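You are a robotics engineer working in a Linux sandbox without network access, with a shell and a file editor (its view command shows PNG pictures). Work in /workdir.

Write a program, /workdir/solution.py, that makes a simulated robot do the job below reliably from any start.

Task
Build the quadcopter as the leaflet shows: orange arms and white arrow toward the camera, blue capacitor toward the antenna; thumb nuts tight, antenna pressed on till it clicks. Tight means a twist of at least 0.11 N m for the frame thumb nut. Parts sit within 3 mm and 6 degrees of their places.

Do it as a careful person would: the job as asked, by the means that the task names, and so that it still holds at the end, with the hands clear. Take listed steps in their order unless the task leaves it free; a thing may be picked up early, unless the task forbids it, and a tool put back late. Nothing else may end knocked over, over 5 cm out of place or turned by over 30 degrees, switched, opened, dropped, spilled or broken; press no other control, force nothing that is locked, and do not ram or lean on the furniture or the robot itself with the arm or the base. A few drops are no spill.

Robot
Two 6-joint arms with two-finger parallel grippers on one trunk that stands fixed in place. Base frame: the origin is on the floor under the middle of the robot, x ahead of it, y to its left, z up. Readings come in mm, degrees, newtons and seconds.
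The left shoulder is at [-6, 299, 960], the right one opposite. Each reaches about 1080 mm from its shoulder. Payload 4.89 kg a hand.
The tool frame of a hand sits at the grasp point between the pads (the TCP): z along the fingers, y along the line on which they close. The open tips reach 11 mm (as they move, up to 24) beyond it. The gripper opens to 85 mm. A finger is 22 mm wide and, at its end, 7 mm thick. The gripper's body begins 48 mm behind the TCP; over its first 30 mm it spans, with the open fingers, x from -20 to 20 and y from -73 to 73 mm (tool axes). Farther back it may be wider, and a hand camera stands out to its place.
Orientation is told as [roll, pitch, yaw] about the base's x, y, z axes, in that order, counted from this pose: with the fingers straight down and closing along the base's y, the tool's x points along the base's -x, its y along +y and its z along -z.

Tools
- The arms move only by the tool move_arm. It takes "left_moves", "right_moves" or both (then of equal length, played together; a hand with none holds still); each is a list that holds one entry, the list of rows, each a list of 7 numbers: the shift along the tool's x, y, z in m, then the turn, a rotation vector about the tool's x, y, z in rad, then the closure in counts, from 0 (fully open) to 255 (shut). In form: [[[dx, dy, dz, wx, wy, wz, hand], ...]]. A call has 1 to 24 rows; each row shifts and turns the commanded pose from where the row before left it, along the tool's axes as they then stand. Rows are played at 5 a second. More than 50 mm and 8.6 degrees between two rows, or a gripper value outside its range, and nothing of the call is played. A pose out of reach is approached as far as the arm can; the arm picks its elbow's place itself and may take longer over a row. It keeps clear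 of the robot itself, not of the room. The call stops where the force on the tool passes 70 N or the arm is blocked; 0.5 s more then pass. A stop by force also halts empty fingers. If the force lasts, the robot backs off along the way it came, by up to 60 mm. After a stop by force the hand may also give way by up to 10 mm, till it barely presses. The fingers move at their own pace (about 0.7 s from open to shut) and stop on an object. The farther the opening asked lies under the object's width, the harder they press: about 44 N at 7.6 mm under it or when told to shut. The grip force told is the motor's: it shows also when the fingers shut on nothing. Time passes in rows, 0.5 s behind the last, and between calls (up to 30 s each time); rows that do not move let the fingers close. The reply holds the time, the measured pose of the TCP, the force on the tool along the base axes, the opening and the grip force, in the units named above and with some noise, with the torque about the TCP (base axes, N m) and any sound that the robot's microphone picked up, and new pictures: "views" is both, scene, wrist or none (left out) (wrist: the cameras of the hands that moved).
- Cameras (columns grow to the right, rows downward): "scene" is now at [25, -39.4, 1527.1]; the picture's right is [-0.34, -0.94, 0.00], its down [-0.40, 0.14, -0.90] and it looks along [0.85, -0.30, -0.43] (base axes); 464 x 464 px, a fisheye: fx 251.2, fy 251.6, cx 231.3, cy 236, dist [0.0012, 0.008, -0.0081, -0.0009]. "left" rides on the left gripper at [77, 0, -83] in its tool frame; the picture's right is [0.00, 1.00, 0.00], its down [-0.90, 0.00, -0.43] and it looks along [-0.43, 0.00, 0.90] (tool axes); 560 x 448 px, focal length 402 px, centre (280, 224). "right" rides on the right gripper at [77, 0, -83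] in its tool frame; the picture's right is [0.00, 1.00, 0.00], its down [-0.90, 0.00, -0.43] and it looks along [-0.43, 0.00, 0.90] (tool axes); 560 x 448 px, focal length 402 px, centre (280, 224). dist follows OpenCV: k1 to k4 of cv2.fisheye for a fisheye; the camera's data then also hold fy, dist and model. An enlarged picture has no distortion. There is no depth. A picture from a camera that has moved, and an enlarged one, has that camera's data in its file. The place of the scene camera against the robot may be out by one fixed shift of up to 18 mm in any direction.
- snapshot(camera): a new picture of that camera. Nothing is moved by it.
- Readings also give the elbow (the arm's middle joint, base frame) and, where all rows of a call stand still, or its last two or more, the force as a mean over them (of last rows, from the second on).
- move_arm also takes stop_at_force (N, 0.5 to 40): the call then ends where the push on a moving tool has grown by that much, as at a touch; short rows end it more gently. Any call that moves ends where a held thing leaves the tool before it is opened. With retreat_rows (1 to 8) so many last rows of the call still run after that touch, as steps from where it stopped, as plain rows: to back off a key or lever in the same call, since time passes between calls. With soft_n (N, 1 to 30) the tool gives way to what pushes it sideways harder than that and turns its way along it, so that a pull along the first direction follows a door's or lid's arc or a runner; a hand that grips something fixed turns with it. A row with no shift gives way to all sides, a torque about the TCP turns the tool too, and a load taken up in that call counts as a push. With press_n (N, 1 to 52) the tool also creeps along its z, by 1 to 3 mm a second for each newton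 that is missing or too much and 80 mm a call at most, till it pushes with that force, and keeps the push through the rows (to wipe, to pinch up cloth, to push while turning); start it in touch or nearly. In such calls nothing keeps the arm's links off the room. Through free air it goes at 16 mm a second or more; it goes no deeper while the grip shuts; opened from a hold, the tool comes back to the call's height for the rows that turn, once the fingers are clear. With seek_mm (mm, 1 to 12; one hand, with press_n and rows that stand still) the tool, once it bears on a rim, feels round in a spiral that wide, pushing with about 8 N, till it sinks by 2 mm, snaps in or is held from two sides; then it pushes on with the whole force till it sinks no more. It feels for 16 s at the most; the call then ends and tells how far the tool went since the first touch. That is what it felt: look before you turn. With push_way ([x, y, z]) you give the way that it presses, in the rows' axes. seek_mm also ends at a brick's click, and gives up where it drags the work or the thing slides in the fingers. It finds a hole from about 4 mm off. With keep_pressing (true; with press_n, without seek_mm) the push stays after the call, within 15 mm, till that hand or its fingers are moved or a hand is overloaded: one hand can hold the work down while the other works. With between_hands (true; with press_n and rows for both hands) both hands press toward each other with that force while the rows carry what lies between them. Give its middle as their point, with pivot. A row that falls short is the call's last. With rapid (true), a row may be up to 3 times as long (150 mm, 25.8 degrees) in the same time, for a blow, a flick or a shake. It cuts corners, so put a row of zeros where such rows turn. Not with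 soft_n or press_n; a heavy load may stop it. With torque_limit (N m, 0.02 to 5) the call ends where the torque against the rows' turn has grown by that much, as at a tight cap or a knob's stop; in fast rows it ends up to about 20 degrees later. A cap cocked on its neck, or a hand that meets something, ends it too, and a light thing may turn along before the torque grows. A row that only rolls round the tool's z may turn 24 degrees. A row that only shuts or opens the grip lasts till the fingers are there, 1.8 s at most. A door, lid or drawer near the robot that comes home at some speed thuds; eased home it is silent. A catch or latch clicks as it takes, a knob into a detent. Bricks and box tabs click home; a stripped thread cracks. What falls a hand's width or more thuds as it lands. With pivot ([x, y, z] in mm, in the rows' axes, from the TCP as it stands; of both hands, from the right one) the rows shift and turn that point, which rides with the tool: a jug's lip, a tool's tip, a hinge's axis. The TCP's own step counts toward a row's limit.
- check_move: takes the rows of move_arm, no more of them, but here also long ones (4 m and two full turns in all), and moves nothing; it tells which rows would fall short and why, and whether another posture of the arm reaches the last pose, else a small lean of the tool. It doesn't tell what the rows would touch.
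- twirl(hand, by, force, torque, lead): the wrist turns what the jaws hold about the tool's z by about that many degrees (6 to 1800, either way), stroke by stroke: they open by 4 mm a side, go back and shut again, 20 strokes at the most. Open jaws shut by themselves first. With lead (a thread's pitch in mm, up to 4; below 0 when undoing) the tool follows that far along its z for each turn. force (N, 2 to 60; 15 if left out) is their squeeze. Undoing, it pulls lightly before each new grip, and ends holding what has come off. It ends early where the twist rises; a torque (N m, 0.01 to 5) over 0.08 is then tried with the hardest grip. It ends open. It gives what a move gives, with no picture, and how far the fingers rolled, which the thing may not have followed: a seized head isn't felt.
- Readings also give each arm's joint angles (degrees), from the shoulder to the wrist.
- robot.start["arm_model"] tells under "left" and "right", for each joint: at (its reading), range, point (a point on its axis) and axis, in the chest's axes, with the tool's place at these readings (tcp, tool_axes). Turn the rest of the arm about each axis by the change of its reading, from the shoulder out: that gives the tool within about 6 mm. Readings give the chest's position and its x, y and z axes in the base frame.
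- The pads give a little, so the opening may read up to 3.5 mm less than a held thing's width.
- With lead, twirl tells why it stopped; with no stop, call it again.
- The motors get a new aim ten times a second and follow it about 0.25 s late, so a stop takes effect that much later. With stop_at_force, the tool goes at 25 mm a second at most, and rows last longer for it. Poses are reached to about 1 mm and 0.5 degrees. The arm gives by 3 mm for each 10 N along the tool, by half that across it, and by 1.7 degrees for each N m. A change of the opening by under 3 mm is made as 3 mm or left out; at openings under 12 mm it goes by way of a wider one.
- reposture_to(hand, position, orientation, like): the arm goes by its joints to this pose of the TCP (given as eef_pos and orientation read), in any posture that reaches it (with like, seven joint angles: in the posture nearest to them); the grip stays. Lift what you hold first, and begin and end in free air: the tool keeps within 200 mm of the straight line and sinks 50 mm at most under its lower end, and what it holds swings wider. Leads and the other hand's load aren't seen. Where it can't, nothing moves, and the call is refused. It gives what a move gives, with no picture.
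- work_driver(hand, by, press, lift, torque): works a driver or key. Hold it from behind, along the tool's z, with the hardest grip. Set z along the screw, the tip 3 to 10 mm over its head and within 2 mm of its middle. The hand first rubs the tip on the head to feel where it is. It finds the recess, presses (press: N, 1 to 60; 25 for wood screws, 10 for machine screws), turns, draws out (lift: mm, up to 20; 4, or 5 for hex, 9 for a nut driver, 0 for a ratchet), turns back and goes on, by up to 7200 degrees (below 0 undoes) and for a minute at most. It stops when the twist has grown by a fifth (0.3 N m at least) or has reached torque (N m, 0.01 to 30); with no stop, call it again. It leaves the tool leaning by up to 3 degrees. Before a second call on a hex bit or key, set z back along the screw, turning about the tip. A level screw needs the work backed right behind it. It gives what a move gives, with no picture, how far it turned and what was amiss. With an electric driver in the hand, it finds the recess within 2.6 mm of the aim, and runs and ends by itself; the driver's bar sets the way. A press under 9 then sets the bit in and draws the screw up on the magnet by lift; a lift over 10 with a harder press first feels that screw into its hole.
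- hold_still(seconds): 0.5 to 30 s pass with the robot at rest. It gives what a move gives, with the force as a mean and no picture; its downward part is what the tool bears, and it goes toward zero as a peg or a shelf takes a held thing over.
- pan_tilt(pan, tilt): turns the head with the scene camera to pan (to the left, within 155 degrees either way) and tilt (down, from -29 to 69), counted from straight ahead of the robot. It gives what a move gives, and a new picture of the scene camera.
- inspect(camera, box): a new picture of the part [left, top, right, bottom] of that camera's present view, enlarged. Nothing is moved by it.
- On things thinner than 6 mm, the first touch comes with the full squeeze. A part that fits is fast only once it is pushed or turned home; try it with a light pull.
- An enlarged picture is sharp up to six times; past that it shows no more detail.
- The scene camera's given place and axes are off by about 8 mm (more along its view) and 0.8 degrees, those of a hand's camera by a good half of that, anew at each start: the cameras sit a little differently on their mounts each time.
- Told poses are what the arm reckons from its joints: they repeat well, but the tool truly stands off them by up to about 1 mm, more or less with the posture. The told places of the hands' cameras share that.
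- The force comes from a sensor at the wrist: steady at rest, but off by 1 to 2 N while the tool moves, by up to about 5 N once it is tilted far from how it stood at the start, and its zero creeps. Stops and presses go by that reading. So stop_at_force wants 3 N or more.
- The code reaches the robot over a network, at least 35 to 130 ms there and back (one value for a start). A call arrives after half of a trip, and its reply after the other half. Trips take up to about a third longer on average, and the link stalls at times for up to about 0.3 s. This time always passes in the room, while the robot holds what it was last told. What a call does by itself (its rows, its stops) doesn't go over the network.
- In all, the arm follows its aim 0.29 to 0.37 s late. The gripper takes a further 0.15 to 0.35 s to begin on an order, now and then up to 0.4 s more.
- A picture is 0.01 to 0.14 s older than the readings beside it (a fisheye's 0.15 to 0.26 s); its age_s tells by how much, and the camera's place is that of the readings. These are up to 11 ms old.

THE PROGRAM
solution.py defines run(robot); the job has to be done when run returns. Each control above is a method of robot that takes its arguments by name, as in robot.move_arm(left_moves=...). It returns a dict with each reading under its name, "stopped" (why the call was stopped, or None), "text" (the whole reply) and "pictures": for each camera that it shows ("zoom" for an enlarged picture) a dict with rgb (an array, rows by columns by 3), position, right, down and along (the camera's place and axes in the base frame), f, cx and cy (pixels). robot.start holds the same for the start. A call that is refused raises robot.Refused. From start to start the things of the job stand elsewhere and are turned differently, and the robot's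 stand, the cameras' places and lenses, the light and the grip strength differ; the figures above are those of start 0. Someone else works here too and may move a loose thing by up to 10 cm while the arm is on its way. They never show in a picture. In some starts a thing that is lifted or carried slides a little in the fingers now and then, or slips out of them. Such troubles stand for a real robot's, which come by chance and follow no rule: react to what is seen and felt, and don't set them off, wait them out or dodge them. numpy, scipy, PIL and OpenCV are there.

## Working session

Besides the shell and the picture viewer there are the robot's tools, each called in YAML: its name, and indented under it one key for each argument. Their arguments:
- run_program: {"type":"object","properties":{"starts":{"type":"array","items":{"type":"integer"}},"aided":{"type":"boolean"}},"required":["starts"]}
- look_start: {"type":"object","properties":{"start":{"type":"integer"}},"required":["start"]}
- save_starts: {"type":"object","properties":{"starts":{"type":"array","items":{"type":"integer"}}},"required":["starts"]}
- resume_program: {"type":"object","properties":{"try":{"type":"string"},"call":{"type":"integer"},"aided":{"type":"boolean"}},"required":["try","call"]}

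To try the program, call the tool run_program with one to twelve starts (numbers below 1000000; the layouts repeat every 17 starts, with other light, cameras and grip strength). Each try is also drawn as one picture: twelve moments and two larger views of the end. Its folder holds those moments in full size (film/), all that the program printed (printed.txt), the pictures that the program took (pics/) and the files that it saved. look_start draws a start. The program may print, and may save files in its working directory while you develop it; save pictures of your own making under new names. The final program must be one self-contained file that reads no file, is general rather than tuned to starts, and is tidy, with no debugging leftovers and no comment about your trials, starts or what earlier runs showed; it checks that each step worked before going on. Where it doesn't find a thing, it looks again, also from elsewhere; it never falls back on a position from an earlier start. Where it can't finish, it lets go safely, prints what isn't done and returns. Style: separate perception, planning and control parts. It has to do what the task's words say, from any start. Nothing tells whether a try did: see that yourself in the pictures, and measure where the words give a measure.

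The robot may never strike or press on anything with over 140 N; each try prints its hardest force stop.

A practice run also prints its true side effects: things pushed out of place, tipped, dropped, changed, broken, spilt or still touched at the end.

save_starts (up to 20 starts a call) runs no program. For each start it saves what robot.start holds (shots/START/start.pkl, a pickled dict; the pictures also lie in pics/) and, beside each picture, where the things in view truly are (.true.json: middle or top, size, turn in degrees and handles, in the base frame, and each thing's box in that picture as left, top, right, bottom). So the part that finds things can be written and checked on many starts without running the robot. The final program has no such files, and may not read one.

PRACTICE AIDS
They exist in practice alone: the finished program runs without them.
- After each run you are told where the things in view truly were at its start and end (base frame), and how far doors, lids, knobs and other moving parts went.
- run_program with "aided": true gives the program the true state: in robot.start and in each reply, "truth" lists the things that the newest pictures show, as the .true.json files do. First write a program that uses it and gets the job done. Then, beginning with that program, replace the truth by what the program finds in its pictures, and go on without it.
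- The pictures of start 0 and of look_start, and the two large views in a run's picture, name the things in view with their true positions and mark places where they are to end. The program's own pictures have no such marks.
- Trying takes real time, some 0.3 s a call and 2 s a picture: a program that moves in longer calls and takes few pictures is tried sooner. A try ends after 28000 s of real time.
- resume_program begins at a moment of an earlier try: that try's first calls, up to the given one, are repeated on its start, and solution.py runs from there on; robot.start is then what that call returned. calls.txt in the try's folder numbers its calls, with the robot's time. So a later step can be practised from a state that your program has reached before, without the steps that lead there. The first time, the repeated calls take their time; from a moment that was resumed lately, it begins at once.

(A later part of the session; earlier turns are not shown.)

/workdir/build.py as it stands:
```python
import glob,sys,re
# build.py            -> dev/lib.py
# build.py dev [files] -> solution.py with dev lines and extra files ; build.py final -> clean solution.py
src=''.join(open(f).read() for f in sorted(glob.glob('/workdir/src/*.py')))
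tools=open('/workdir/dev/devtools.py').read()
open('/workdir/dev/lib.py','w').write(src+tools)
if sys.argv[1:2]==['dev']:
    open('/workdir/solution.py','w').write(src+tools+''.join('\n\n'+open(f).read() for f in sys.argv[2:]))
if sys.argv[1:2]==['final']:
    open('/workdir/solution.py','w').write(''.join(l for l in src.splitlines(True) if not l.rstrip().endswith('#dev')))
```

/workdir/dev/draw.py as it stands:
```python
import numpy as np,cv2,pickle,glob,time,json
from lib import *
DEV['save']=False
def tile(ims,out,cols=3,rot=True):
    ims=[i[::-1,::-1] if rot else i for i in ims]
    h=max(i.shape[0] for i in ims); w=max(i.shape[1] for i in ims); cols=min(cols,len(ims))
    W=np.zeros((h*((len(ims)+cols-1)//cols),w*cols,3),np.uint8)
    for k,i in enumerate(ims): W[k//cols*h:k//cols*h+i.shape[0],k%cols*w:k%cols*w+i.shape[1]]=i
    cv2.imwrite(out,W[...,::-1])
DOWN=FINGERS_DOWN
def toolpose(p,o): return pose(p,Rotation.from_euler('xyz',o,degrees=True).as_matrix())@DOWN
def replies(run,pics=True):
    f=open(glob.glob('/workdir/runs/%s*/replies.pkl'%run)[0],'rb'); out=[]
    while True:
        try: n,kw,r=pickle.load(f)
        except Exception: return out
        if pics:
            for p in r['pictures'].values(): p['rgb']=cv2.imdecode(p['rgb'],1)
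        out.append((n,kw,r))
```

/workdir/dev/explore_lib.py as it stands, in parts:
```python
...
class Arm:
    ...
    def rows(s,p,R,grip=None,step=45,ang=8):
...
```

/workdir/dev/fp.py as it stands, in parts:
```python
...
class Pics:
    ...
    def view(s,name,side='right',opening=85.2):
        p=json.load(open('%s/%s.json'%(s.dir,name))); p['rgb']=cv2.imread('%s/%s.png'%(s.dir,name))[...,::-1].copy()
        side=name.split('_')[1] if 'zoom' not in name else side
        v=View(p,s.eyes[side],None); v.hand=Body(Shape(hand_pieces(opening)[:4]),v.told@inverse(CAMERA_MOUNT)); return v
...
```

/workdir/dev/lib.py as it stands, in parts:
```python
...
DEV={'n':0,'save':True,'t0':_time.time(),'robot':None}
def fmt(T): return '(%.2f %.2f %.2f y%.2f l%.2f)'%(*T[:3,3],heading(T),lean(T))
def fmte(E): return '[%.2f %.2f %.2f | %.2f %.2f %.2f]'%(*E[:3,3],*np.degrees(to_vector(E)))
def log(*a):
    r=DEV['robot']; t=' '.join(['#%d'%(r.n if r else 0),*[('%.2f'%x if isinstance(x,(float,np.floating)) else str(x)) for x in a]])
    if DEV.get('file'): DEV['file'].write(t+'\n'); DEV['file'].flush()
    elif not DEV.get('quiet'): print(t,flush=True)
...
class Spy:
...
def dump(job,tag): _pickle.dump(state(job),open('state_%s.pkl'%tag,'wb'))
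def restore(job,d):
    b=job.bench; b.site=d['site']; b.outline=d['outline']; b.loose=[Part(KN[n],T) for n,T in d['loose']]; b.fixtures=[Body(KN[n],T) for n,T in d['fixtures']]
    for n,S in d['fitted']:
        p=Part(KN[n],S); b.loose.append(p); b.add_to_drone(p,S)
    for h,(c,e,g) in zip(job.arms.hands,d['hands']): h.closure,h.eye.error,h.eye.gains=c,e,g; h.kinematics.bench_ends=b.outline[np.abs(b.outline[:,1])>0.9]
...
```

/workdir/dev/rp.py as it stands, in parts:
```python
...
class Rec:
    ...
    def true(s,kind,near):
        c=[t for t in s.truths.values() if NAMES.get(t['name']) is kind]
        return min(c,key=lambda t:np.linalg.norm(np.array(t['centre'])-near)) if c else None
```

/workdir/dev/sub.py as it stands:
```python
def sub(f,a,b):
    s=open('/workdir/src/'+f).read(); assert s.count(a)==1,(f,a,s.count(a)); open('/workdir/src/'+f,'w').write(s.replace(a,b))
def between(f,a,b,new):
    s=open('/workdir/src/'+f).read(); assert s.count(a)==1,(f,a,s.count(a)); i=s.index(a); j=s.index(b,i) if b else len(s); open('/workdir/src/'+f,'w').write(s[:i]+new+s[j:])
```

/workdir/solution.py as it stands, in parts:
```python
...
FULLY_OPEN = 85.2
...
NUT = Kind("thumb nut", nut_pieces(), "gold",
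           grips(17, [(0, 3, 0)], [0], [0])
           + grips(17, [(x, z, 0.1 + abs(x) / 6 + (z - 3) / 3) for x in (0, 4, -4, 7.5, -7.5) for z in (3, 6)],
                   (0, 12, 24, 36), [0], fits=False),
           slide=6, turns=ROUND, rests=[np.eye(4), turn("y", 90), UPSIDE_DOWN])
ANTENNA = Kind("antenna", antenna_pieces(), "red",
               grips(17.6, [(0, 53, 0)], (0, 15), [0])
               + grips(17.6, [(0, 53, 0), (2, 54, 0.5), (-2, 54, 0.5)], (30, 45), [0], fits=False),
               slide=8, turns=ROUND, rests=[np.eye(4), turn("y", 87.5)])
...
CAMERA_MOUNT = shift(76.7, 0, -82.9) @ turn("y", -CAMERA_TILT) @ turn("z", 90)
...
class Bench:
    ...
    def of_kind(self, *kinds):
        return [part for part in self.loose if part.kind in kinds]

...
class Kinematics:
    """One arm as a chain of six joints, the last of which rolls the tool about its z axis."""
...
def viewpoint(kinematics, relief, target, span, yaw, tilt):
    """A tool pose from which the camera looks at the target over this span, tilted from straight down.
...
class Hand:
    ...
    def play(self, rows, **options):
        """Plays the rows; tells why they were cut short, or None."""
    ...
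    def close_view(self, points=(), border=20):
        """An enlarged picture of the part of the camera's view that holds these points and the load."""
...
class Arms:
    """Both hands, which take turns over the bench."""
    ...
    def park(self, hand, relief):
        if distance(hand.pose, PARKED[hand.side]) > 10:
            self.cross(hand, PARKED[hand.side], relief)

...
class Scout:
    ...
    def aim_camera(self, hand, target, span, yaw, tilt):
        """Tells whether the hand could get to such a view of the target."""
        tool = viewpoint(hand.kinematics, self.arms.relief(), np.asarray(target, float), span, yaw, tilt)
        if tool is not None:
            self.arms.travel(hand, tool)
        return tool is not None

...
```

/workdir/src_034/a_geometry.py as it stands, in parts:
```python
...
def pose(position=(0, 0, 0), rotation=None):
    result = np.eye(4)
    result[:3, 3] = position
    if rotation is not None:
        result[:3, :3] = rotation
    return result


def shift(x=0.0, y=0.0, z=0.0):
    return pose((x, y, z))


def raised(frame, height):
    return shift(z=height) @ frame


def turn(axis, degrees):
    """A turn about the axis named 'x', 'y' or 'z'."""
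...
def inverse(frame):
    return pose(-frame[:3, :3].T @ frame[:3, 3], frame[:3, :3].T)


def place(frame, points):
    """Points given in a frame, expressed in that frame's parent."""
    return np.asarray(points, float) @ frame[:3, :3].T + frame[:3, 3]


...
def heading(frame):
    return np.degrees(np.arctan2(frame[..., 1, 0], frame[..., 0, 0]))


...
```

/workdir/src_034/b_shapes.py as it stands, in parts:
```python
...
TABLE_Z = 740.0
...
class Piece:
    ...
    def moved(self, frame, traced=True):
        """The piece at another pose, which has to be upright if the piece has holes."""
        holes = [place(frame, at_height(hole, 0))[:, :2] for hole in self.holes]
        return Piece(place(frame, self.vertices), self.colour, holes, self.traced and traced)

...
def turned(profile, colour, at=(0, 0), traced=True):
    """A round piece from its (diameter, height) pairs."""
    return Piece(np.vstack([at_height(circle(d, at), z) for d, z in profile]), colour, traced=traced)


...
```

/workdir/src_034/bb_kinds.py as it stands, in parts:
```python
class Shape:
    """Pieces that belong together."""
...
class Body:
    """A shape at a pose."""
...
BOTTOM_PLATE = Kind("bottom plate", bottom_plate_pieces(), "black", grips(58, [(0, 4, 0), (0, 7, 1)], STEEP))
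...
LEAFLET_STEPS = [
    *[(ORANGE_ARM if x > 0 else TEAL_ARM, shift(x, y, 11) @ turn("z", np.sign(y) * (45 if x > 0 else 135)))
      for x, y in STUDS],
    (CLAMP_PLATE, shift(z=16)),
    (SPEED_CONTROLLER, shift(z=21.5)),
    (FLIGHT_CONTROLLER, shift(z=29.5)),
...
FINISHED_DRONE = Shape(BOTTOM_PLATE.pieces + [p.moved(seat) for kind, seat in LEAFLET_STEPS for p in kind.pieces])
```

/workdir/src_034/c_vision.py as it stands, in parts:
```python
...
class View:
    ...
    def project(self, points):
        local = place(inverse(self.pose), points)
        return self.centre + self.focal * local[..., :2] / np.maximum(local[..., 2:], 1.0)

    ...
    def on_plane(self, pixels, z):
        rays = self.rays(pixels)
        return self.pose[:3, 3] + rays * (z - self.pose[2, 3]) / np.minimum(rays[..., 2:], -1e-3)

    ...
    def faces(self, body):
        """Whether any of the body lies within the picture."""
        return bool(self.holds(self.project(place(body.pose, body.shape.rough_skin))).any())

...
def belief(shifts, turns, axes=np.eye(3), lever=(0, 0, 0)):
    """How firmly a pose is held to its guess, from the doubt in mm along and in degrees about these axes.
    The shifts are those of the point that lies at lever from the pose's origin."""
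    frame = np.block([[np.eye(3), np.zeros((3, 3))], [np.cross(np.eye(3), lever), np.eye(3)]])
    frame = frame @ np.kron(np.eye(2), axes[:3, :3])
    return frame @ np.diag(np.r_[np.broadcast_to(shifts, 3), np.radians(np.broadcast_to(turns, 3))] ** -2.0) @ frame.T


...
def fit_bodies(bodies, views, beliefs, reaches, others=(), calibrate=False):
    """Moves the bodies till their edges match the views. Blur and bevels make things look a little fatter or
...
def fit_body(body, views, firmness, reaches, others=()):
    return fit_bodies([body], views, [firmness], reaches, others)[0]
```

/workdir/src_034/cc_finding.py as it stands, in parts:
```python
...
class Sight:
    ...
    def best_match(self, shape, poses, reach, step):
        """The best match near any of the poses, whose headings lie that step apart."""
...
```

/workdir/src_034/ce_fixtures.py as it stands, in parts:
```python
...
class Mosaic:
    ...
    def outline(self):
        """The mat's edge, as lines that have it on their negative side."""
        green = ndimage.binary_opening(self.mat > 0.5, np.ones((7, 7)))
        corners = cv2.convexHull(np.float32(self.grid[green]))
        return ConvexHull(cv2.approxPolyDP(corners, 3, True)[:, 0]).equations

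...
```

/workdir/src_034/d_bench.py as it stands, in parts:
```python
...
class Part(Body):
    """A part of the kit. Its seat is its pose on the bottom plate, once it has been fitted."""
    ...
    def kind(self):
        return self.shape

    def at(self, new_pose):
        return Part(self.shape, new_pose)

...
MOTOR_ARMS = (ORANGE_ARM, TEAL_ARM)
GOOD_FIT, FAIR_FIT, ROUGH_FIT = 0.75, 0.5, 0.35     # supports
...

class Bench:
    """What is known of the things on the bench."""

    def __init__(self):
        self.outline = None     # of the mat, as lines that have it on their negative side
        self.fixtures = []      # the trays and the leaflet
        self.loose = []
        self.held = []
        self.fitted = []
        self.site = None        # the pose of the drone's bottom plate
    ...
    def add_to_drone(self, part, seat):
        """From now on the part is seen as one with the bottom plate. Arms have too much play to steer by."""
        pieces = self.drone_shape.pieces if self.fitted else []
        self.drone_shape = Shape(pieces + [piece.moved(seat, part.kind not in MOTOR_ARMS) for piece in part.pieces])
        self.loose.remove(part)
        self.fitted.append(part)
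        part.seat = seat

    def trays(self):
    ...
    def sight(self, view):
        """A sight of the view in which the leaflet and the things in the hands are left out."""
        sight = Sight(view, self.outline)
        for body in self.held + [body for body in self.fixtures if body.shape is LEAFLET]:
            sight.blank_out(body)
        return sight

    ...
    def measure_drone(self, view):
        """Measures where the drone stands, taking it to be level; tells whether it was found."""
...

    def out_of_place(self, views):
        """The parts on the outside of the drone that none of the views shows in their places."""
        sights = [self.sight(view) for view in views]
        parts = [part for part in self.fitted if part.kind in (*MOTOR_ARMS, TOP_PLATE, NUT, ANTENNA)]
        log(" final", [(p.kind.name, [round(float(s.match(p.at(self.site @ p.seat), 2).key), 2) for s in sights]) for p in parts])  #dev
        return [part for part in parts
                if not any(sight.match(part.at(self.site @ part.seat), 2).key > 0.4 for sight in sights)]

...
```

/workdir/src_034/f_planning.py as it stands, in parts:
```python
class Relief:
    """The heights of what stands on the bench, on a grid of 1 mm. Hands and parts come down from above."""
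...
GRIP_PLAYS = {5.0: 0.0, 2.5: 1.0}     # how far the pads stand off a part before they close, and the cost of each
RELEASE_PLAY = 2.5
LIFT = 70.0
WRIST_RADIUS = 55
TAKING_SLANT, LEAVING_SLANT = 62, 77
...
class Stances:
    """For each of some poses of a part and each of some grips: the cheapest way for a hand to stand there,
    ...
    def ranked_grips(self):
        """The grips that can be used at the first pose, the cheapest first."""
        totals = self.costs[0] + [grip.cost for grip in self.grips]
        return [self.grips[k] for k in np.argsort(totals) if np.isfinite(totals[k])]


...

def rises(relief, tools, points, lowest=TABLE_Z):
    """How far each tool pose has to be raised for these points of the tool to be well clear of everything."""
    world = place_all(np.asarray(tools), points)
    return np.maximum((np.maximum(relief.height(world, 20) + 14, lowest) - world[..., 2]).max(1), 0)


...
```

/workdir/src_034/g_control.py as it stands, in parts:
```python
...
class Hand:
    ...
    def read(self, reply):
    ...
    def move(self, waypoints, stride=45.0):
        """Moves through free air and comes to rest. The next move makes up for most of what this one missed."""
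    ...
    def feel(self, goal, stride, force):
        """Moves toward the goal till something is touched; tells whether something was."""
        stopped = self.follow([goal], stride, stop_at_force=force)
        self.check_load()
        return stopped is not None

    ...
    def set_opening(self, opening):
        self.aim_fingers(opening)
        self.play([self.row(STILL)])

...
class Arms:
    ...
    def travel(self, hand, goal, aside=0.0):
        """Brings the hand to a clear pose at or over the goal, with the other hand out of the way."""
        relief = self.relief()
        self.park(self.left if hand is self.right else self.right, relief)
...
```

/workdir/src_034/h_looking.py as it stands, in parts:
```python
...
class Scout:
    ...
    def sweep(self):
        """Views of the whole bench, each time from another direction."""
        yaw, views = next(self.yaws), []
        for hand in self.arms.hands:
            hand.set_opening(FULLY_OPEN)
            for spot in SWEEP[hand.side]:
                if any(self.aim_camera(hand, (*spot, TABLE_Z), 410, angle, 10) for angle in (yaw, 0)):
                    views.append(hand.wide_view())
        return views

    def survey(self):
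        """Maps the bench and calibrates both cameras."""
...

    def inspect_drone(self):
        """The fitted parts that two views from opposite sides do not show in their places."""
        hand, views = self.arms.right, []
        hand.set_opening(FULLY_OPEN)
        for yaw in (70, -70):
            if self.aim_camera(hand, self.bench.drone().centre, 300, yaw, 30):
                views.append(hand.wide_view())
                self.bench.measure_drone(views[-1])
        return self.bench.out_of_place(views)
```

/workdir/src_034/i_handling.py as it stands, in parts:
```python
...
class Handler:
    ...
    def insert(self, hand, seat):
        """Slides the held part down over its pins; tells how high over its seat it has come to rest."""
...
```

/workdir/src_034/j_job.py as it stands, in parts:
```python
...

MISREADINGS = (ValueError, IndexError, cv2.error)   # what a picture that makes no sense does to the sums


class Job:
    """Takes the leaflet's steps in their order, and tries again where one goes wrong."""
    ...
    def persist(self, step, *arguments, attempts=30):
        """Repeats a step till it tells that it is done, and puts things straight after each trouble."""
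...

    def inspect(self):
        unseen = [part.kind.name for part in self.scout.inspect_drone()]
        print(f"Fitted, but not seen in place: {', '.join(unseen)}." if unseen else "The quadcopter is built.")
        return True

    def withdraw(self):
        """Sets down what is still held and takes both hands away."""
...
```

```bash
cd /workdir; cat > /tmp/e.py <<'E'
import sys; sys.path.insert(0,'/workdir/dev')
from sub import *
sub('d_bench.py','''        """From now on the part is seen as one with the bottom plate. Arms have too much play to steer by."""
        pieces = self.drone_shape.pieces if self.fitted else []
        self.drone_shape = Shape(pieces + [piece.moved(seat, part.kind not in MOTOR_ARMS) for piece in part.pieces])
        self.loose.remove(part)
        self.fitted.append(part)
        part.seat = seat
''','''        """From now on the part is seen as one with the bottom plate."""
        self.loose.remove(part)
        self.fitted.append(part)
        part.seat = seat
        self.drone_shape = assembly(self.fitted)

    def drone_without(self, part):
        return Body(assembly(other for other in self.fitted if other is not part), self.site)
''')
sub('d_bench.py','''class Bench:
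''','''def assembly(parts):
    """The shape of these parts in their seats. Motor arms have too much play for their edges to be steered by."""
    return Shape([piece.moved(part.seat, part.kind not in MOTOR_ARMS) for part in parts for piece in part.pieces])


class Bench:
''')
sub('d_bench.py','''    def out_of_place(self, views):
''','''    def skew(self, part, views):
        """By how many degrees a fitted motor arm has swung on its pins, as far as the views tell."""
        goal = self.site @ part.seat
        beliefs = [belief((1, 1, 0.15), (0.05, 0.05, 1)), belief((1, 1, 0.3), (0.3, 0.5, 4), goal)]
        drone, arm = fit_bodies([self.drone_without(part), part.at(goal)], views, beliefs, (6, 3, 1.5, 0.8))
        log("skew", part.kind.name, fmte(inverse(drone.pose @ part.seat) @ arm.pose), drone.support, arm.support, fmt(drone.pose))  #dev
        return abs(heading(inverse(drone.pose @ part.seat) @ arm.pose)) * (min(drone.support, arm.support) > FAIR_FIT)

    def out_of_place(self, views):
''')
sub('f_planning.py','''def rises(relief, tools, points, lowest=TABLE_Z):
''','''def motor_grip(bench, hand, part):
    """The best grip on the motor of a fitted arm that closes across the arm; None if there is none."""
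    relief = Relief([bench.drone_without(part), *bench.fixtures, *bench.loose])
    across = [grip for grip in part.kind.grips if not grip.fits and abs(grip.tool[1, 1]) > 0.99]
    stances = Stances(hand, relief, part.kind, bench.site @ part.seat, across, {MOTOR_PLAY: 0.0}, TAKING_SLANT)
    return next(iter(stances.ranked_grips()), None)


def rises(relief, tools, points, lowest=TABLE_Z):
''')
sub('f_planning.py','''RELEASE_PLAY = 2.5
''','''RELEASE_PLAY = 2.5
MOTOR_PLAY = 9.0                      # round the motor of a fitted arm, which may have swung to either side
''')
between('h_looking.py','    def inspect_drone(self):','        hand, views = self.arms.right, []','''    def view_drone(self):
        """Views of the drone from two opposite sides."""
''')
sub('h_looking.py','''        return self.bench.out_of_place(views)
''','''        return views
''')
s=open('/workdir/src/i_handling.py').read()
open('/workdir/src/i_handling.py','w').write(s+'''
    def straighten(self, hand, part, grip):
        """Closes the fingers on a fitted arm's motor where that should stand, which swings the arm into line."""
        tool, opening = self.bench.site @ part.seat @ grip.tool, grip.width + 2 * MOTOR_PLAY
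        self.arms.travel(hand, raised(tool, 55))
        hand.set_opening(opening)
        if not hand.feel(tool, 5, 4):
            hand.set_opening(0)
            log("straighten", part.kind.name, fmt(hand.pose), hand.opening, hand.force, hand.twist)  #dev
            hand.set_opening(opening)
        hand.move([raised(hand.aim, 45)], 12)
''')
sub('j_job.py','''    def inspect(self):
        unseen = [part.kind.name for part in self.scout.inspect_drone()]
''','''    def straighten_arms(self, views):
        """Motor arms may swing on their pins while the nuts are turned. Tells whether any was straightened."""
        bench, hand = self.bench, self.arms.right
        crooked = [part for part in bench.fitted if part.kind in MOTOR_ARMS and bench.skew(part, views) > MOST_SKEW]
        holds = [(part, grip) for part in crooked if (grip := motor_grip(bench, hand, part))]
        for part, grip in holds:
            self.handler.straighten(hand, part, grip)
        return bool(holds)

    def inspect(self):
        views = self.scout.view_drone()
        for _ in range(2):
            if not self.straighten_arms(views):
                break
            views = self.scout.view_drone()
        unseen = [part.kind.name for part in self.bench.out_of_place(views)]
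''')
sub('j_job.py','''does to the sums
''','''does to the sums
MOST_SKEW = 1.3     # degrees; the middle of a motor arm is then about as many mm off
''')
E
python3 /tmp/e.py; python3 build.py; tail -c 600 src/i_handling.py | head -5; head -8 src/j_job.py; python3 --version
cat > dev/t61.py <<'E'
# make a resume harness for the end of a final-build run
from fp import *
import sys,pickle,lib
lib.DEV['quiet']=True
run=sys.argv[1]
P=Pics(run); P.survey(); b=P.b; b.loose=[]
views=[P.view(n) for n in [n for n in P.names if n.endswith('_right')][-2:]]
s=b.sight(views[0]); spot=views[0].on_plane(np.array([280,224.]),TABLE_Z+30)
m=s.best_match(FINISHED_DRONE,[shift(spot[0],spot[1],TABLE_Z)@turn('z',a) for a in range(0,360,10)],60,10)
b.site=shift(*m.pose[:2,3],TABLE_Z)@turn('z',heading(m.pose))
for k,S in [(BOTTOM_PLATE,np.eye(4))]+LEAFLET_STEPS:
    p=Part(k,S); b.loose.append(p); b.add_to_drone(p,S)
for v in views: print(b.measure_drone(v),fmt(b.site))
lib.DEV['quiet']=False
import time; t=time.time()
print([b.skew(p,views) for p in b.fitted[1:5]],time.time()-t)
d=dict(loose=[],fitted=[(q.kind.name,q.seat.tolist()) for q in b.fitted],site=b.site.tolist(),outline=b.outline.tolist(),fixtures=[(q.shape.name,q.pose.tolist()) for q in b.fixtures],hands=[(0,P.eyes[s].error.tolist(),np.asarray(P.eyes[s].gains).tolist()) for s in('left','right')])
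open('/workdir/dev/end_state.py','w').write('END=%r\n'%d)
E
python3 dev/t61.py 034_start310; ls shots | head -30; python3 - <<'E'
import pickle
d=pickle.load(open('/workdir/runs/032_start217/replies.pkl','rb'))[2]; print(d.keys())
E
```

```text
eat)

    def straighten(self, hand, part, grip):
        """Closes the fingers on a fitted arm's motor where that should stand, which swings the arm into line."""
        tool, opening = self.bench.site @ part.seat @ grip.tool, grip.width + 2 * MOTOR_PLAY


# ======================================================================================================
# The job
# ======================================================================================================

MISREADINGS = (ValueError, IndexError, cv2.error)   # what a picture that makes no sense does to the sums
MOST_SKEW = 1.3     # degrees; the middle of a motor arm is then about as many mm off
Python 3.13.15
True (791.07 -302.63 739.90 y88.00 l0.05)
True (791.46 -302.89 740.16 y87.96 l0.02)
#0 skew orange motor arm [0.46 0.70 0.03 | -0.00 0.17 0.90] 0.83 0.71 (791.27 -302.82 740.22 y87.94 l0.07)
#0 skew orange motor arm [0.22 0.51 0.17 | 0.05 -0.22 2.73] 0.83 0.80 (791.28 -302.82 740.22 y87.94 l0.07)
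#0 skew teal motor arm [-0.26 -0.72 -0.06 | -0.01 -0.66 1.36] 0.82 0.79 (791.28 -302.82 740.22 y87.94 l0.07)
#0 skew teal motor arm [0.35 -0.37 0.25 | -0.04 -0.52 0.48] 0.82 0.62 (791.28 -302.82 740.22 y87.94 l0.07)
[np.float64(0.895042602542606), np.float64(2.727744036067204), np.float64(1.358293030361486), np.float64(0.48514429833998124)] 1.6851732730865479
0
1
10
11
12
13
14
15
16
2
3
4
5
6
7
8
9
dict_keys(['stopped', 'text', 'time', 'left_eef_pos', 'left_orientation', 'left_force', 'left_wrist_torque', 'left_gripper_width', 'left_grip_force', 'left_joint angles', 'left_elbow', 'right_eef_pos', 'right_orientation', 'right_force', 'right_wrist_torque', 'right_gripper_width', 'right_grip_force', 'right_joint angles', 'right_elbow', 'chest position', 'chest axes', 'head pan, tilt', 'pictures', 'arm_model'])
```

```bash
cd /workdir; python3 - <<'E'
import pickle
d=pickle.load(open('/workdir/runs/032_start217/replies.pkl','rb'))[2]
open('dev/end_run.py','w').write('MODEL=%r\n'%{k:d[k] for k in('arm_model','chest position','chest axes')}+'''
def run(robot):
    robot=Spy(robot)
    robot.start={**MODEL,**robot.start}
    robot.start.update(robot.hold_still(seconds=0.5))
    job=Job(robot); A=np.array
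    restore(job,dict(loose=[],fitted=[(n,A(S)) for n,S in END['fitted']],site=A(END['site']),outline=A(END['outline']),fixtures=[(n,A(T)) for n,T in END['fixtures']],hands=[(c,A(e),A(g)) for c,e,g in END['hands']]))
    job.persist(job.inspect)
    job.withdraw()
''')
E
python3 build.py dev dev/end_state.py dev/end_run.py; python3 -c "import solution"
```

```text
(no output)
```

resume_program:
  try: "034_start310"
  call: 830
  aided: false

```text
start 310: the program ran to its end; ended at 1854 s after 35 calls; force stops 0; side effects: none; picture: runs/035_start310/film.png
truly, at the start (base frame, mm): bottom plate middle [853.0, -244.0, 767.0], turned 109.0 degrees; orange motor arm middle [743.0, -3.0, 769.0], turned -90.0 degrees; standoff middle [758.0, -485.0, 758.0], turned -61.0 degrees; orange motor arm middle [843.0, -3.0, 769.0], turned -90.0 degrees; teal motor arm middle [793.0, -3.0, 769.0], turned -90.0 degrees; standoff middle [728.0, -655.0, 758.0], turned 111.0 degrees; teal motor arm middle [893.0, -3.0, 769.0], turned -90.0 degrees; standoff middle [692.0, -534.0, 754.0], turned -69.0 degrees; clamp plate middle [838.0, -718.0, 767.0], turned 43.0 degrees; speed controller board middle [838.0, -490.0, 749.0], turned -89.0 degrees; flight controller board middle [896.0, -495.0, 748.0], turned -89.0 degrees; nose camera middle [991.0, 106.0, 753.0], turned -109.0 degrees; top plate middle [822.0, -691.0, 755.0], turned 1.0 degrees; frame thumb nut middle [719.0, -474.0, 750.0], turned 112.0 degrees; frame thumb nut middle [745.0, -526.0, 750.0], turned -89.0 degrees; frame thumb nut middle [687.0, -676.0, 746.0], turned -26.0 degrees
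truly, at the end (base frame, mm): bottom plate middle [795.0, -314.0, 767.0], turned 86.0 degrees; orange motor arm middle [744.0, -236.0, 765.0], turned 132.0 degrees; orange motor arm middle [855.0, -242.0, 765.0], turned 43.0 degrees; teal motor arm middle [847.0, -377.0, 765.0], turned -48.0 degrees; teal motor arm middle [735.0, -370.0, 765.0], turned -139.0 degrees; clamp plate middle [796.0, -307.0, 768.0], turned -94.0 degrees; nose camera middle [801.0, -241.0, 764.0], turned 86.0 degrees; top plate middle [796.0, -307.0, 788.0], turned -94.0 degrees; frame thumb nut middle [777.0, -273.0, 795.0], turned -101.0 degrees; tail antenna middle [790.0, -389.0, 791.0], turned -10.0 degrees; plate tray middle [818.0, -586.0, 748.0], turned -90.0 degrees
The quadcopter is built.
```

```bash
cd /workdir; cut -c1-200 runs/035_start310/log.txt; cp dev/final_033.py solution.py
```

```text
#4  drone (790.92 -302.57 739.89 y88.07 l0.04) 0.77 597.00
#6  drone (791.51 -302.81 740.17 y87.94 l0.02) 0.92 792.00
#6 skew orange motor arm [0.40 0.62 0.10 | 0.01 0.10 1.11] 0.83 0.69 (791.23 -302.72 740.20 y87.90 l0.08)
#6 skew orange motor arm [0.34 0.31 0.16 | 0.03 -0.24 2.96] 0.82 0.74 (791.24 -302.72 740.20 y87.90 l0.08)
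#6 skew teal motor arm [-0.34 -0.73 0.01 | -0.01 -0.38 1.41] 0.83 0.78 (791.23 -302.72 740.19 y87.90 l0.08)
#6 skew teal motor arm [0.42 -0.51 0.37 | -0.04 -0.66 0.73] 0.83 0.66 (791.23 -302.72 740.19 y87.90 l0.08)
#10 straighten orange motor arm (890.11 -200.31 786.27 y-136.90 l179.72) 27.30 [0.3 1.  2. ] -0.01
#16 straighten teal motor arm (882.41 -413.11 785.47 y132.80 l179.90) 27.30 [ 0.  -0.4  1.4] 0.00
#21  drone (793.17 -304.46 739.90 y86.91 l0.04) 0.76 597.00
#23  drone (793.58 -304.82 740.13 y86.80 l0.03) 0.93 819.00
#23 skew orange motor arm [0.48 0.82 -0.04 | 0.02 0.04 0.88] 0.83 0.73 (793.37 -304.67 740.29 y86.82 l0.06)
#23 skew orange motor arm [0.12 0.23 -0.05 | -0.01 -0.24 2.94] 0.83 0.78 (793.37 -304.67 740.29 y86.82 l0.06)
#23 skew teal motor arm [-0.26 -0.71 -0.10 | -0.03 -0.89 1.28] 0.82 0.80 (793.37 -304.67 740.29 y86.82 l0.06)
#23 skew teal motor arm [0.41 -0.31 0.11 | -0.03 -0.79 0.42] 0.82 0.69 (793.37 -304.67 740.29 y86.82 l0.06)
#27 straighten orange motor arm (894.08 -203.76 786.47 y-138.10 l179.80) 27.30 [0.  0.5 2. ] -0.12
#32  drone (794.65 -306.56 739.89 y85.87 l0.03) 0.79 605.99
#34  drone (794.91 -306.86 740.12 y85.75 l0.02) 0.89 789.00
#34  final [('orange motor arm', [0.63, 0.88]), ('orange motor arm', [0.74, 0.86]), ('teal motor arm', [0.95, 0.72]), ('teal motor arm', [0.92, 0.9]), ('top plate', [0.58, 0.68]), ('thumb nut', [0.78,
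```

```bash
cd /workdir; cat > dev/t62.py <<'E'
from fp import *
import sys,lib
lib.DEV['quiet']=True
run=sys.argv[1]
P=Pics(run); P.survey(); b=P.b; b.loose=[]
views=[P.view(n) for n in [n for n in P.names if n.endswith('_right')][-2:]]
s=b.sight(views[0]); spot=views[0].on_plane(np.array([280,224.]),TABLE_Z+30)
m=s.best_match(FINISHED_DRONE,[shift(spot[0],spot[1],TABLE_Z)@turn('z',a) for a in range(0,360,10)],60,10)
site=shift(*m.pose[:2,3],TABLE_Z)@turn('z',heading(m.pose))
stages={n:Shape(BOTTOM_PLATE.pieces+[p.moved(s) for k,s in LEAFLET_STEPS[4:n] for p in k.pieces]) for n in range(4,19)}
stage=18; rows=[]
for n in P.names[26:][::-1]:
    if 'left' in n: continue
    v=P.view(n,opening=30 if 'zoom' in n else 85.2)
    if v.focal>900 or np.linalg.norm((v.told-site)[:2,3])>260: continue
    arms=[Body(k,site@st) for k,st in LEAFLET_STEPS[:4]]
    if not v.faces(Body(stages[stage],site)): continue
    fs={k:fit_body(Body(stages[k],site),[v],belief((2,2,.15),(.05,.05,2)),(3,1.5,0.8),arms) for k in range(max(stage-2,4),stage+1)}
    k=max(fs,key=lambda k:fs[k].support+0.01*(k-stage)); f=fs[k]
    if f.support<0.65 or f.length<350: continue
    stage=k; site=f.pose; out=[]
    for kd,st in LEAFLET_STEPS[:4]:
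        g=site@st
        if not v.holds(v.project(place(g,(80,0,5))),5): out.append('     '); continue
        fa=fit_body(Body(kd,g),[v],belief((.4,.4,.3),(.3,.5,4),g,g[:3,:3]@np.array([-7.5,0,0])),(5,3,1.5,0.8),[Body(stages[k],site)])
        out.append('%5.1f'%heading(inverse(g)@fa.pose) if fa.support>0.55 and fa.length>120 else '    ?')
    rows.append('%-10s st %2d %.1f %.1f %6.1f | %s'%(n,k,*site[:2,3],heading(site),' '.join(out)))
print(run); print('\n'.join(rows[::-1]))
E
(python3 dev/t62.py 034_start310 > /tmp/a1.txt 2>&1 &  python3 dev/t62.py 034_start313 > /tmp/a2.txt 2>&1; wait); cat /tmp/a1.txt /tmp/a2.txt
```

```text
034_start310
210_zoom   st  4 789.5 -300.8   90.2 |           ?     ?      
214_zoom   st  4 789.5 -300.7   90.1 |                 ?      
222_zoom   st  4 789.4 -300.7   90.1 |               0.1      
237_zoom   st  4 789.0 -300.8   90.1 |               0.4     ?
241_zoom   st  4 788.9 -300.7   90.1 |               0.2     ?
252_zoom   st  4 789.0 -300.7   90.1 |  -0.0         0.3   0.2
281_zoom   st  4 789.5 -300.8   90.3 |                 ?  -0.3
308_zoom   st  5 789.1 -300.9   90.2 |     ?   0.1        -0.1
322_zoom   st  6 789.6 -300.6   89.8 |                        
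357_zoom   st  6 789.4 -300.4   90.0 |     ?   0.4         0.4
368_zoom   st  7 789.1 -299.9   90.1 |                        
423_zoom   st  7 789.3 -300.3   89.7 |   0.8   0.5            
434_zoom   st  8 789.2 -300.6   90.0 |   0.1   0.2            
449_zoom   st  8 789.5 -301.5   90.0 |         0.2        -0.0
460_zoom   st  8 789.5 -301.2   90.1 |                        
474_zoom   st  8 789.2 -300.6   90.1 |   0.1   0.4            
485_zoom   st 10 789.3 -300.5   90.0 |                        
488_right  st 10 788.7 -300.6   90.6 |              -0.0  -0.5
499_zoom   st 10 789.5 -300.6   90.2 |         0.0   0.2      
510_zoom   st 11 789.5 -300.5   90.2 |                        
525_zoom   st 11 788.4 -301.1   90.1 |  -0.4     ?            
536_zoom   st 12 788.9 -301.2   90.1 |                        
563_zoom   st 13 789.4 -301.2   89.9 |                 ?     ?
576_zoom   st 13 789.6 -301.4   90.1 |           ?            
630_zoom   st 14 790.1 -302.1   89.0 |           ?   0.7      
687_zoom   st 15 789.9 -302.5   88.9 |           ?            
764_zoom   st 16 790.4 -302.5   88.4 |           ?     ?      
862_zoom   st 17 791.6 -302.5   87.9 |         2.7     ?      
884_right  st 18 791.0 -302.7   88.0 |     ?     ?   1.3   0.1
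886_right  st 18 791.5 -302.9   88.0 |   0.8   2.7     ?   0.5
034_start313
273_zoom   st  4 740.2 -189.6  -90.3 |                 ?   0.3
300_zoom   st  5 739.8 -189.9  -90.3 |     ?   0.2            
317_zoom   st  6 740.2 -189.4  -90.3 |                        
352_zoom   st  6 740.1 -189.6  -90.3 |     ?   0.3            
363_zoom   st  7 740.2 -189.7  -90.5 |                        
400_zoom   st  7 739.9 -189.9  -90.6 |   0.6   0.8            
414_zoom   st  8 740.2 -190.0  -90.6 |   0.5   0.6            
428_zoom   st  8 740.1 -190.0  -90.4 |     ?                  
442_zoom   st  9 740.3 -189.9  -90.5 |                        
456_zoom   st  9 740.6 -189.7  -90.8 |                 ?      
513_zoom   st 10 740.5 -189.3  -90.3 |               0.3      
524_zoom   st 11 740.4 -189.7  -90.5 |                        
538_zoom   st 11 740.4 -189.5  -90.2 |              -0.1   0.2
550_zoom   st 12 740.5 -189.8  -90.4 |                        
565_zoom   st 12 740.7 -189.3  -90.4 |                 ?     ?
577_zoom   st 13 740.5 -189.6  -90.4 |                 ?     ?
591_zoom   st 13 740.6 -189.7  -90.4 |     ?                 ?
651_zoom   st 14 740.8 -189.3  -91.4 |               1.0     ?
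786_zoom   st 16 741.5 -189.0  -91.8 |                       ?
864_zoom   st 17 742.0 -188.3  -91.7 |                     1.3
885_right  st 18 741.8 -188.1  -91.8 |   0.8     ?     ?     ?
887_right  st 18 741.5 -188.3  -91.7 |     ?   1.7   1.5   1.3
```

```bash
cd /workdir; python3 - <<'E'
import glob,os
calls=[l.split() for l in open('runs/034_start310/calls.txt')]
pc=[c for c in calls if c[-1] in('inspect','snapshot')]
names=sorted((os.path.basename(f)[:-4] for f in glob.glob('runs/034_start310/pics/*.png')),key=lambda n:int(n.split('_')[0]))[3:]
print(len(pc),len(names))
for c,n in zip(pc,names):
    if 545<int(n.split('_')[0])<645: print(c[0],c[1],n,end=' ; ')
E
python3 -c "
import json,glob
print(str(json.load(open(glob.glob('/workdir/shots/0/*/*.true.json')[0] if glob.glob('/workdir/shots/0/*/*.true.json') else glob.glob('/workdir/shots/0/*.true.json')[0])))[:700])"; grep -n -A26 "def screw_down" src/i_handling.py | cut -c1-170
```

```text
205 205
502 1026.0 548_zoom ; 505 1033.0 551_zoom ; 509 1039.0 556_zoom ; 516 1049.3 563_zoom ; 519 1056.3 566_right ; 520 1056.6 567_zoom ; 522 1059.3 569_zoom ; 527 1069.1 574_zoom ; 529 1074.8 576_zoom ; 533 1080.7 580_zoom ; 571 1186.3 620_right ; 572 1186.7 621_zoom ; 574 1189.2 623_zoom ; 579 1198.6 628_zoom ; 581 1204.1 630_zoom ; 585 1210.0 634_zoom ; {'time_s': 0.0, 'things': [{'name': 'bottom plate', 'centre': [908.0, -248.0, 767.0], 'size': [171.0, 58.0, 55.0], 'yaw': 100.0, 'tilt': 0, 'foot_top_z': [740.0, 795.0], 'box': [191, 293, 226, 314]}, {'name': 'orange motor arm', 'centre': [727.0, 145.0, 763.0], 'size': [140.0, 28.0, 49.0], 'yaw': 55.0, 'tilt': 3, 'foot_top_z': [735.0, 791.0], 'box': [111, 339, 144, 358]}, {'name': 'standoff', 'centre': [761.0, -511.0, 758.0], 'size': [10.0, 10.0, 28.0], 'yaw': 23.0, 'tilt':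 0, 'foot_top_z': [744.0, 772.0]}, {'name': 'orange motor arm', 'centre': [883.0, -1.0, 769.0], 'size': [140.0, 28.0, 49.0], 'yaw': -91.0, 'tilt': 0, 'foot_top_z': [744.0, 793.0], 'box': [141, 311, 169, 324]}, {'name': 'st
174:    def screw_down(self, hand, seat, height):
175-        """Runs the held nut down its stud stroke by stroke, then tightens it in small steps. The hand presses
176-        down while it turns, so that the drone does not turn along."""
177-        level = TABLE_Z + seat[2, 3] + 4 + fingertip(hand.opening)
178-        turned, stops = 0.0, 0
179-        for _ in range(14):
180-            start = hand.roll
181-            stopped = hand.play([hand.row(shift(z=2.2))] + hand.rows_rolling_to(165), torque_limit=0.09)
182-            turned, stops = turned + hand.roll - start, stops + 1 if stopped else 0
183-            log("  stroke", round(turned), (stopped or "")[:70], hand.pose[2, 3] - level, hand.force, hand.twist, hand.opening)  #dev
184-            if stops and turned > 1800 or stops > 1:
185-                break
186-            self.regrip(hand, level + max(height - turned / 360 * THREAD_PITCH, 0), -165)
187-        for _ in range(3):
188-            idle_twist, twists = self.regrip(hand, level, min(hand.roll, 0)), [0.0]
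189-            hand.play([hand.row(shift(z=3.5)), hand.row(STILL)])
190-            while np.mean(twists[-2:]) < TIGHT and len(twists) < 20:
191-                hand.play([hand.row(turn("z", 3))] * 2)
192-                twists.append(hand.twist - idle_twist)
193-            log("  tighten", np.round(twists, 2), idle_twist, hand.pose[2, 3] - level, hand.force, hand.opening)  #dev
194-            hand.play([hand.row(shift(z=-2))])
195-            hand.aim = hand.pose
196-            if np.mean(sorted(twists)[-3:]) >= TIGHT_ENOUGH:
197-                return
198-        self.let_go(hand)
199-        raise Impasse("a thumb nut does not come tight")
200-
```

```bash
cd /workdir; cat > dev/t63.py <<'E'
# state after the top plate of a final-build run
from fp import *
import sys,pickle,lib
lib.DEV['quiet']=True
run=sys.argv[1]
P=Pics(run); P.survey(); b=P.b; loose=[(q.kind.name,q.pose.tolist()) for q in b.of_kind(NUT,ANTENNA)]; print([(n,np.round(T)[:3,3]) for n,T in loose])
site=shift(float(sys.argv[2]),float(sys.argv[3]),TABLE_Z)@turn('z',float(sys.argv[4]))
d=dict(loose=loose,fitted=[(k.name,S.tolist()) for k,S in [(BOTTOM_PLATE,np.eye(4))]+LEAFLET_STEPS[:13]],site=site.tolist(),outline=b.outline.tolist(),fixtures=[(q.shape.name,q.pose.tolist()) for q in b.fixtures],hands=[(0,P.eyes[s].error.tolist(),np.asarray(P.eyes[s].gains).tolist()) for s in('left','right')])
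open('/workdir/dev/mid_%s.py'%run[-3:],'w').write('END=%r\n'%d)
E
python3 dev/t63.py 034_start310 789.4 -301.2 90
head -1 dev/end_run.py > dev/watch_run.py; cat >> dev/watch_run.py <<'E'
def setup(robot):
    robot=Spy(robot)
    robot.start={**MODEL,**robot.start}
    robot.start.update(robot.hold_still(seconds=0.5))
    job=Job(robot); A=np.array
    restore(job,dict(loose=[(n,A(S)) for n,S in END['loose']],fitted=[(n,A(S)) for n,S in END['fitted']],site=A(END['site']),outline=A(END['outline']),fixtures=[(n,A(T)) for n,T in END['fixtures']],hands=[(c,A(e),A(g)) for c,e,g in END['hands']]))
    job.arms.right.set_opening(FULLY_OPEN)
    return job
def watch(job):
    L,R,b=job.arms.left,job.arms.right,job.bench
    L.set_opening(FULLY_OPEN)
    ok=any(job.scout.aim_camera(L,b.site[:3,3]+(0,0,10),470,yaw,50) and not log('watch',yaw,fmt(L.pose)) for yaw in (-70,-90,-50,110,90,70))
    job.arms.park=lambda hand,relief:None if hand is L else Arms.park(job.arms,hand,relief)
    pts=place(b.site,[(a*125,c*115,z) for a in(1,-1) for c in (1,-1) for z in (0,30)])
    def shot(tag):
        v=L.close_view(pts,5); _pickle.dump((tag,DEV['robot'].n,v.told,v.focal,v.centre,cv2.imencode('.png',v.raw)[1],v.hand.pose,R.pose,R.opening,len(b.fitted),b.site),F); F.flush()
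    F=open('watch.pkl','wb'); play=R.play
    def played(rows,**kw):
        r=play(rows,**kw)
        if np.linalg.norm((R.pose-b.site)[:2,3])<150 and R.pose[2,3]<TABLE_Z+95: shot('%d rows roll %.0f w %.0f z %.1f F %s T %.2f %s'%(len(rows),R.roll,R.opening,R.pose[2,3],R.force,R.twist,'STOP' if r else ''))
        return r
    R.play=played; shot('begin'); return shot
E
cat > dev/w1.py <<'E'
def run(robot):
    job=setup(robot); shot=watch(job)
    for kind,seat in LEAFLET_STEPS[13:17]:
        job.persist(job.advance,kind,seat); shot('fitted')
    views=job.scout.view_drone(); [job.bench.skew(p,views) for p in job.bench.fitted[1:5]]
E
python3 build.py dev dev/mid_310.py dev/watch_run.py dev/w1.py; python3 - <<'E'
import sys; sys.path.insert(0,'/workdir')
from solution import *
k=Kinematics(MODEL['arm_model']['left'],pose(MODEL['chest position'],np.array(MODEL['chest axes']).T))
for yaw in (-70,-90,-50,110,90,70):
    t=viewpoint(k,Relief([]),np.array([789,-301,750.]),470,yaw,50); print(yaw,None if t is None else (fmt(t),fmt(t@CAMERA_MOUNT)))
E
```

```text
[('antenna', array([854., 126., 744.])), ('thumb nut', array([ 740., -571.,  746.])), ('thumb nut', array([ 744., -526.,  744.])), ('thumb nut', array([ 718., -474.,  744.])), ('thumb nut', array([ 686., -676.,  742.]))]
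-70 ('(701.49 -60.56 1008.48 y110.00 l155.50)', '(665.86 37.33 1052.11 y20.00 l130.00)')
-90 ('(789.00 -45.13 1008.48 y90.00 l155.50)', '(789.00 59.04 1052.11 y0.00 l130.00)')
-50 ('(624.53 -104.99 1008.48 y130.00 l155.50)', '(557.57 -25.19 1052.11 y40.00 l130.00)')
110 None
90 None
70 None
```

```bash
cd /workdir; sed -i 's/,470,yaw,50)/,530,yaw,55)/' dev/watch_run.py; python3 build.py dev dev/mid_310.py dev/watch_run.py dev/w1.py; python3 - <<'E'
import sys; sys.path.insert(0,'/workdir')
from solution import *
k=Kinematics(MODEL['arm_model']['left'],pose(MODEL['chest position'],np.array(MODEL['chest axes']).T))
for yaw in (-70,-90,-50):
    t=viewpoint(k,Relief([]),np.array([789,-301,750.]),530,yaw,55); print(yaw,None if t is None else (fmt(t),fmt(t@CAMERA_MOUNT)))
E
```

```text
-70 ('(677.31 5.88 1019.61 y110.00 l150.50)', '(640.51 106.97 1054.00 y20.00 l125.00)')
-90 ('(789.00 25.57 1019.61 y90.00 l150.50)', '(789.00 133.15 1054.00 y0.00 l125.00)')
-50 ('(579.08 -50.83 1019.61 y130.00 l150.50)', '(509.93 31.58 1054.00 y40.00 l125.00)')
```

resume_program:
  try: "034_start310"
  call: 516
  aided: false

```text
start 310: the program ran to its end; ended at 1663 s after 415 calls; force stops 0; side effects: none; picture: runs/036_start310/film.png
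truly, at the start (base frame, mm): bottom plate middle [853.0, -244.0, 767.0], turned 109.0 degrees; orange motor arm middle [743.0, -3.0, 769.0], turned -90.0 degrees; standoff middle [758.0, -485.0, 758.0], turned -61.0 degrees; orange motor arm middle [843.0, -3.0, 769.0], turned -90.0 degrees; teal motor arm middle [793.0, -3.0, 769.0], turned -90.0 degrees; standoff middle [728.0, -655.0, 758.0], turned 111.0 degrees; teal motor arm middle [893.0, -3.0, 769.0], turned -90.0 degrees; standoff middle [692.0, -534.0, 754.0], turned -69.0 degrees; clamp plate middle [838.0, -718.0, 767.0], turned 43.0 degrees; speed controller board middle [838.0, -490.0, 749.0], turned -89.0 degrees; flight controller board middle [896.0, -495.0, 748.0], turned -89.0 degrees; nose camera middle [991.0, 106.0, 753.0], turned -109.0 degrees; top plate middle [822.0, -691.0, 755.0], turned 1.0 degrees; frame thumb nut middle [719.0, -474.0, 750.0], turned 112.0 degrees; frame thumb nut middle [745.0, -526.0, 750.0], turned -89.0 degrees; frame thumb nut middle [687.0, -676.0, 746.0], turned -26.0 degrees
truly, at the end (base frame, mm): bottom plate middle [792.0, -310.0, 767.0], turned 88.0 degrees; orange motor arm middle [738.0, -234.0, 765.0], turned 134.0 degrees; orange motor arm middle [848.0, -235.0, 765.0], turned 45.0 degrees; standoff middle [770.0, -333.0, 772.0], turned 20.0 degrees; teal motor arm middle [847.0, -369.0, 765.0], turned -45.0 degrees; standoff middle [772.0, -270.0, 772.0], turned 54.0 degrees; teal motor arm middle [734.0, -367.0, 765.0], turned -136.0 degrees; standoff middle [814.0, -270.0, 772.0], turned 31.0 degrees; clamp plate middle [792.0, -302.0, 768.0], turned -92.0 degrees; speed controller board middle [792.0, -310.0, 766.0], turned 88.0 degrees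; nose camera middle [794.0, -236.0, 764.0], turned 88.0 degrees; top plate middle [792.0, -302.0, 788.0], turned -92.0 degrees; frame thumb nut middle [770.0, -334.0, 795.0], turned 95.0 degrees; frame thumb nut middle [772.0, -270.0, 795.0], turned -108.0 degrees; frame thumb nut middle [814.0, -271.0, 795.0], turned -73.0 degrees; frame thumb nut middle [812.0, -335.0, 795.0], turned -162.0 degrees
```

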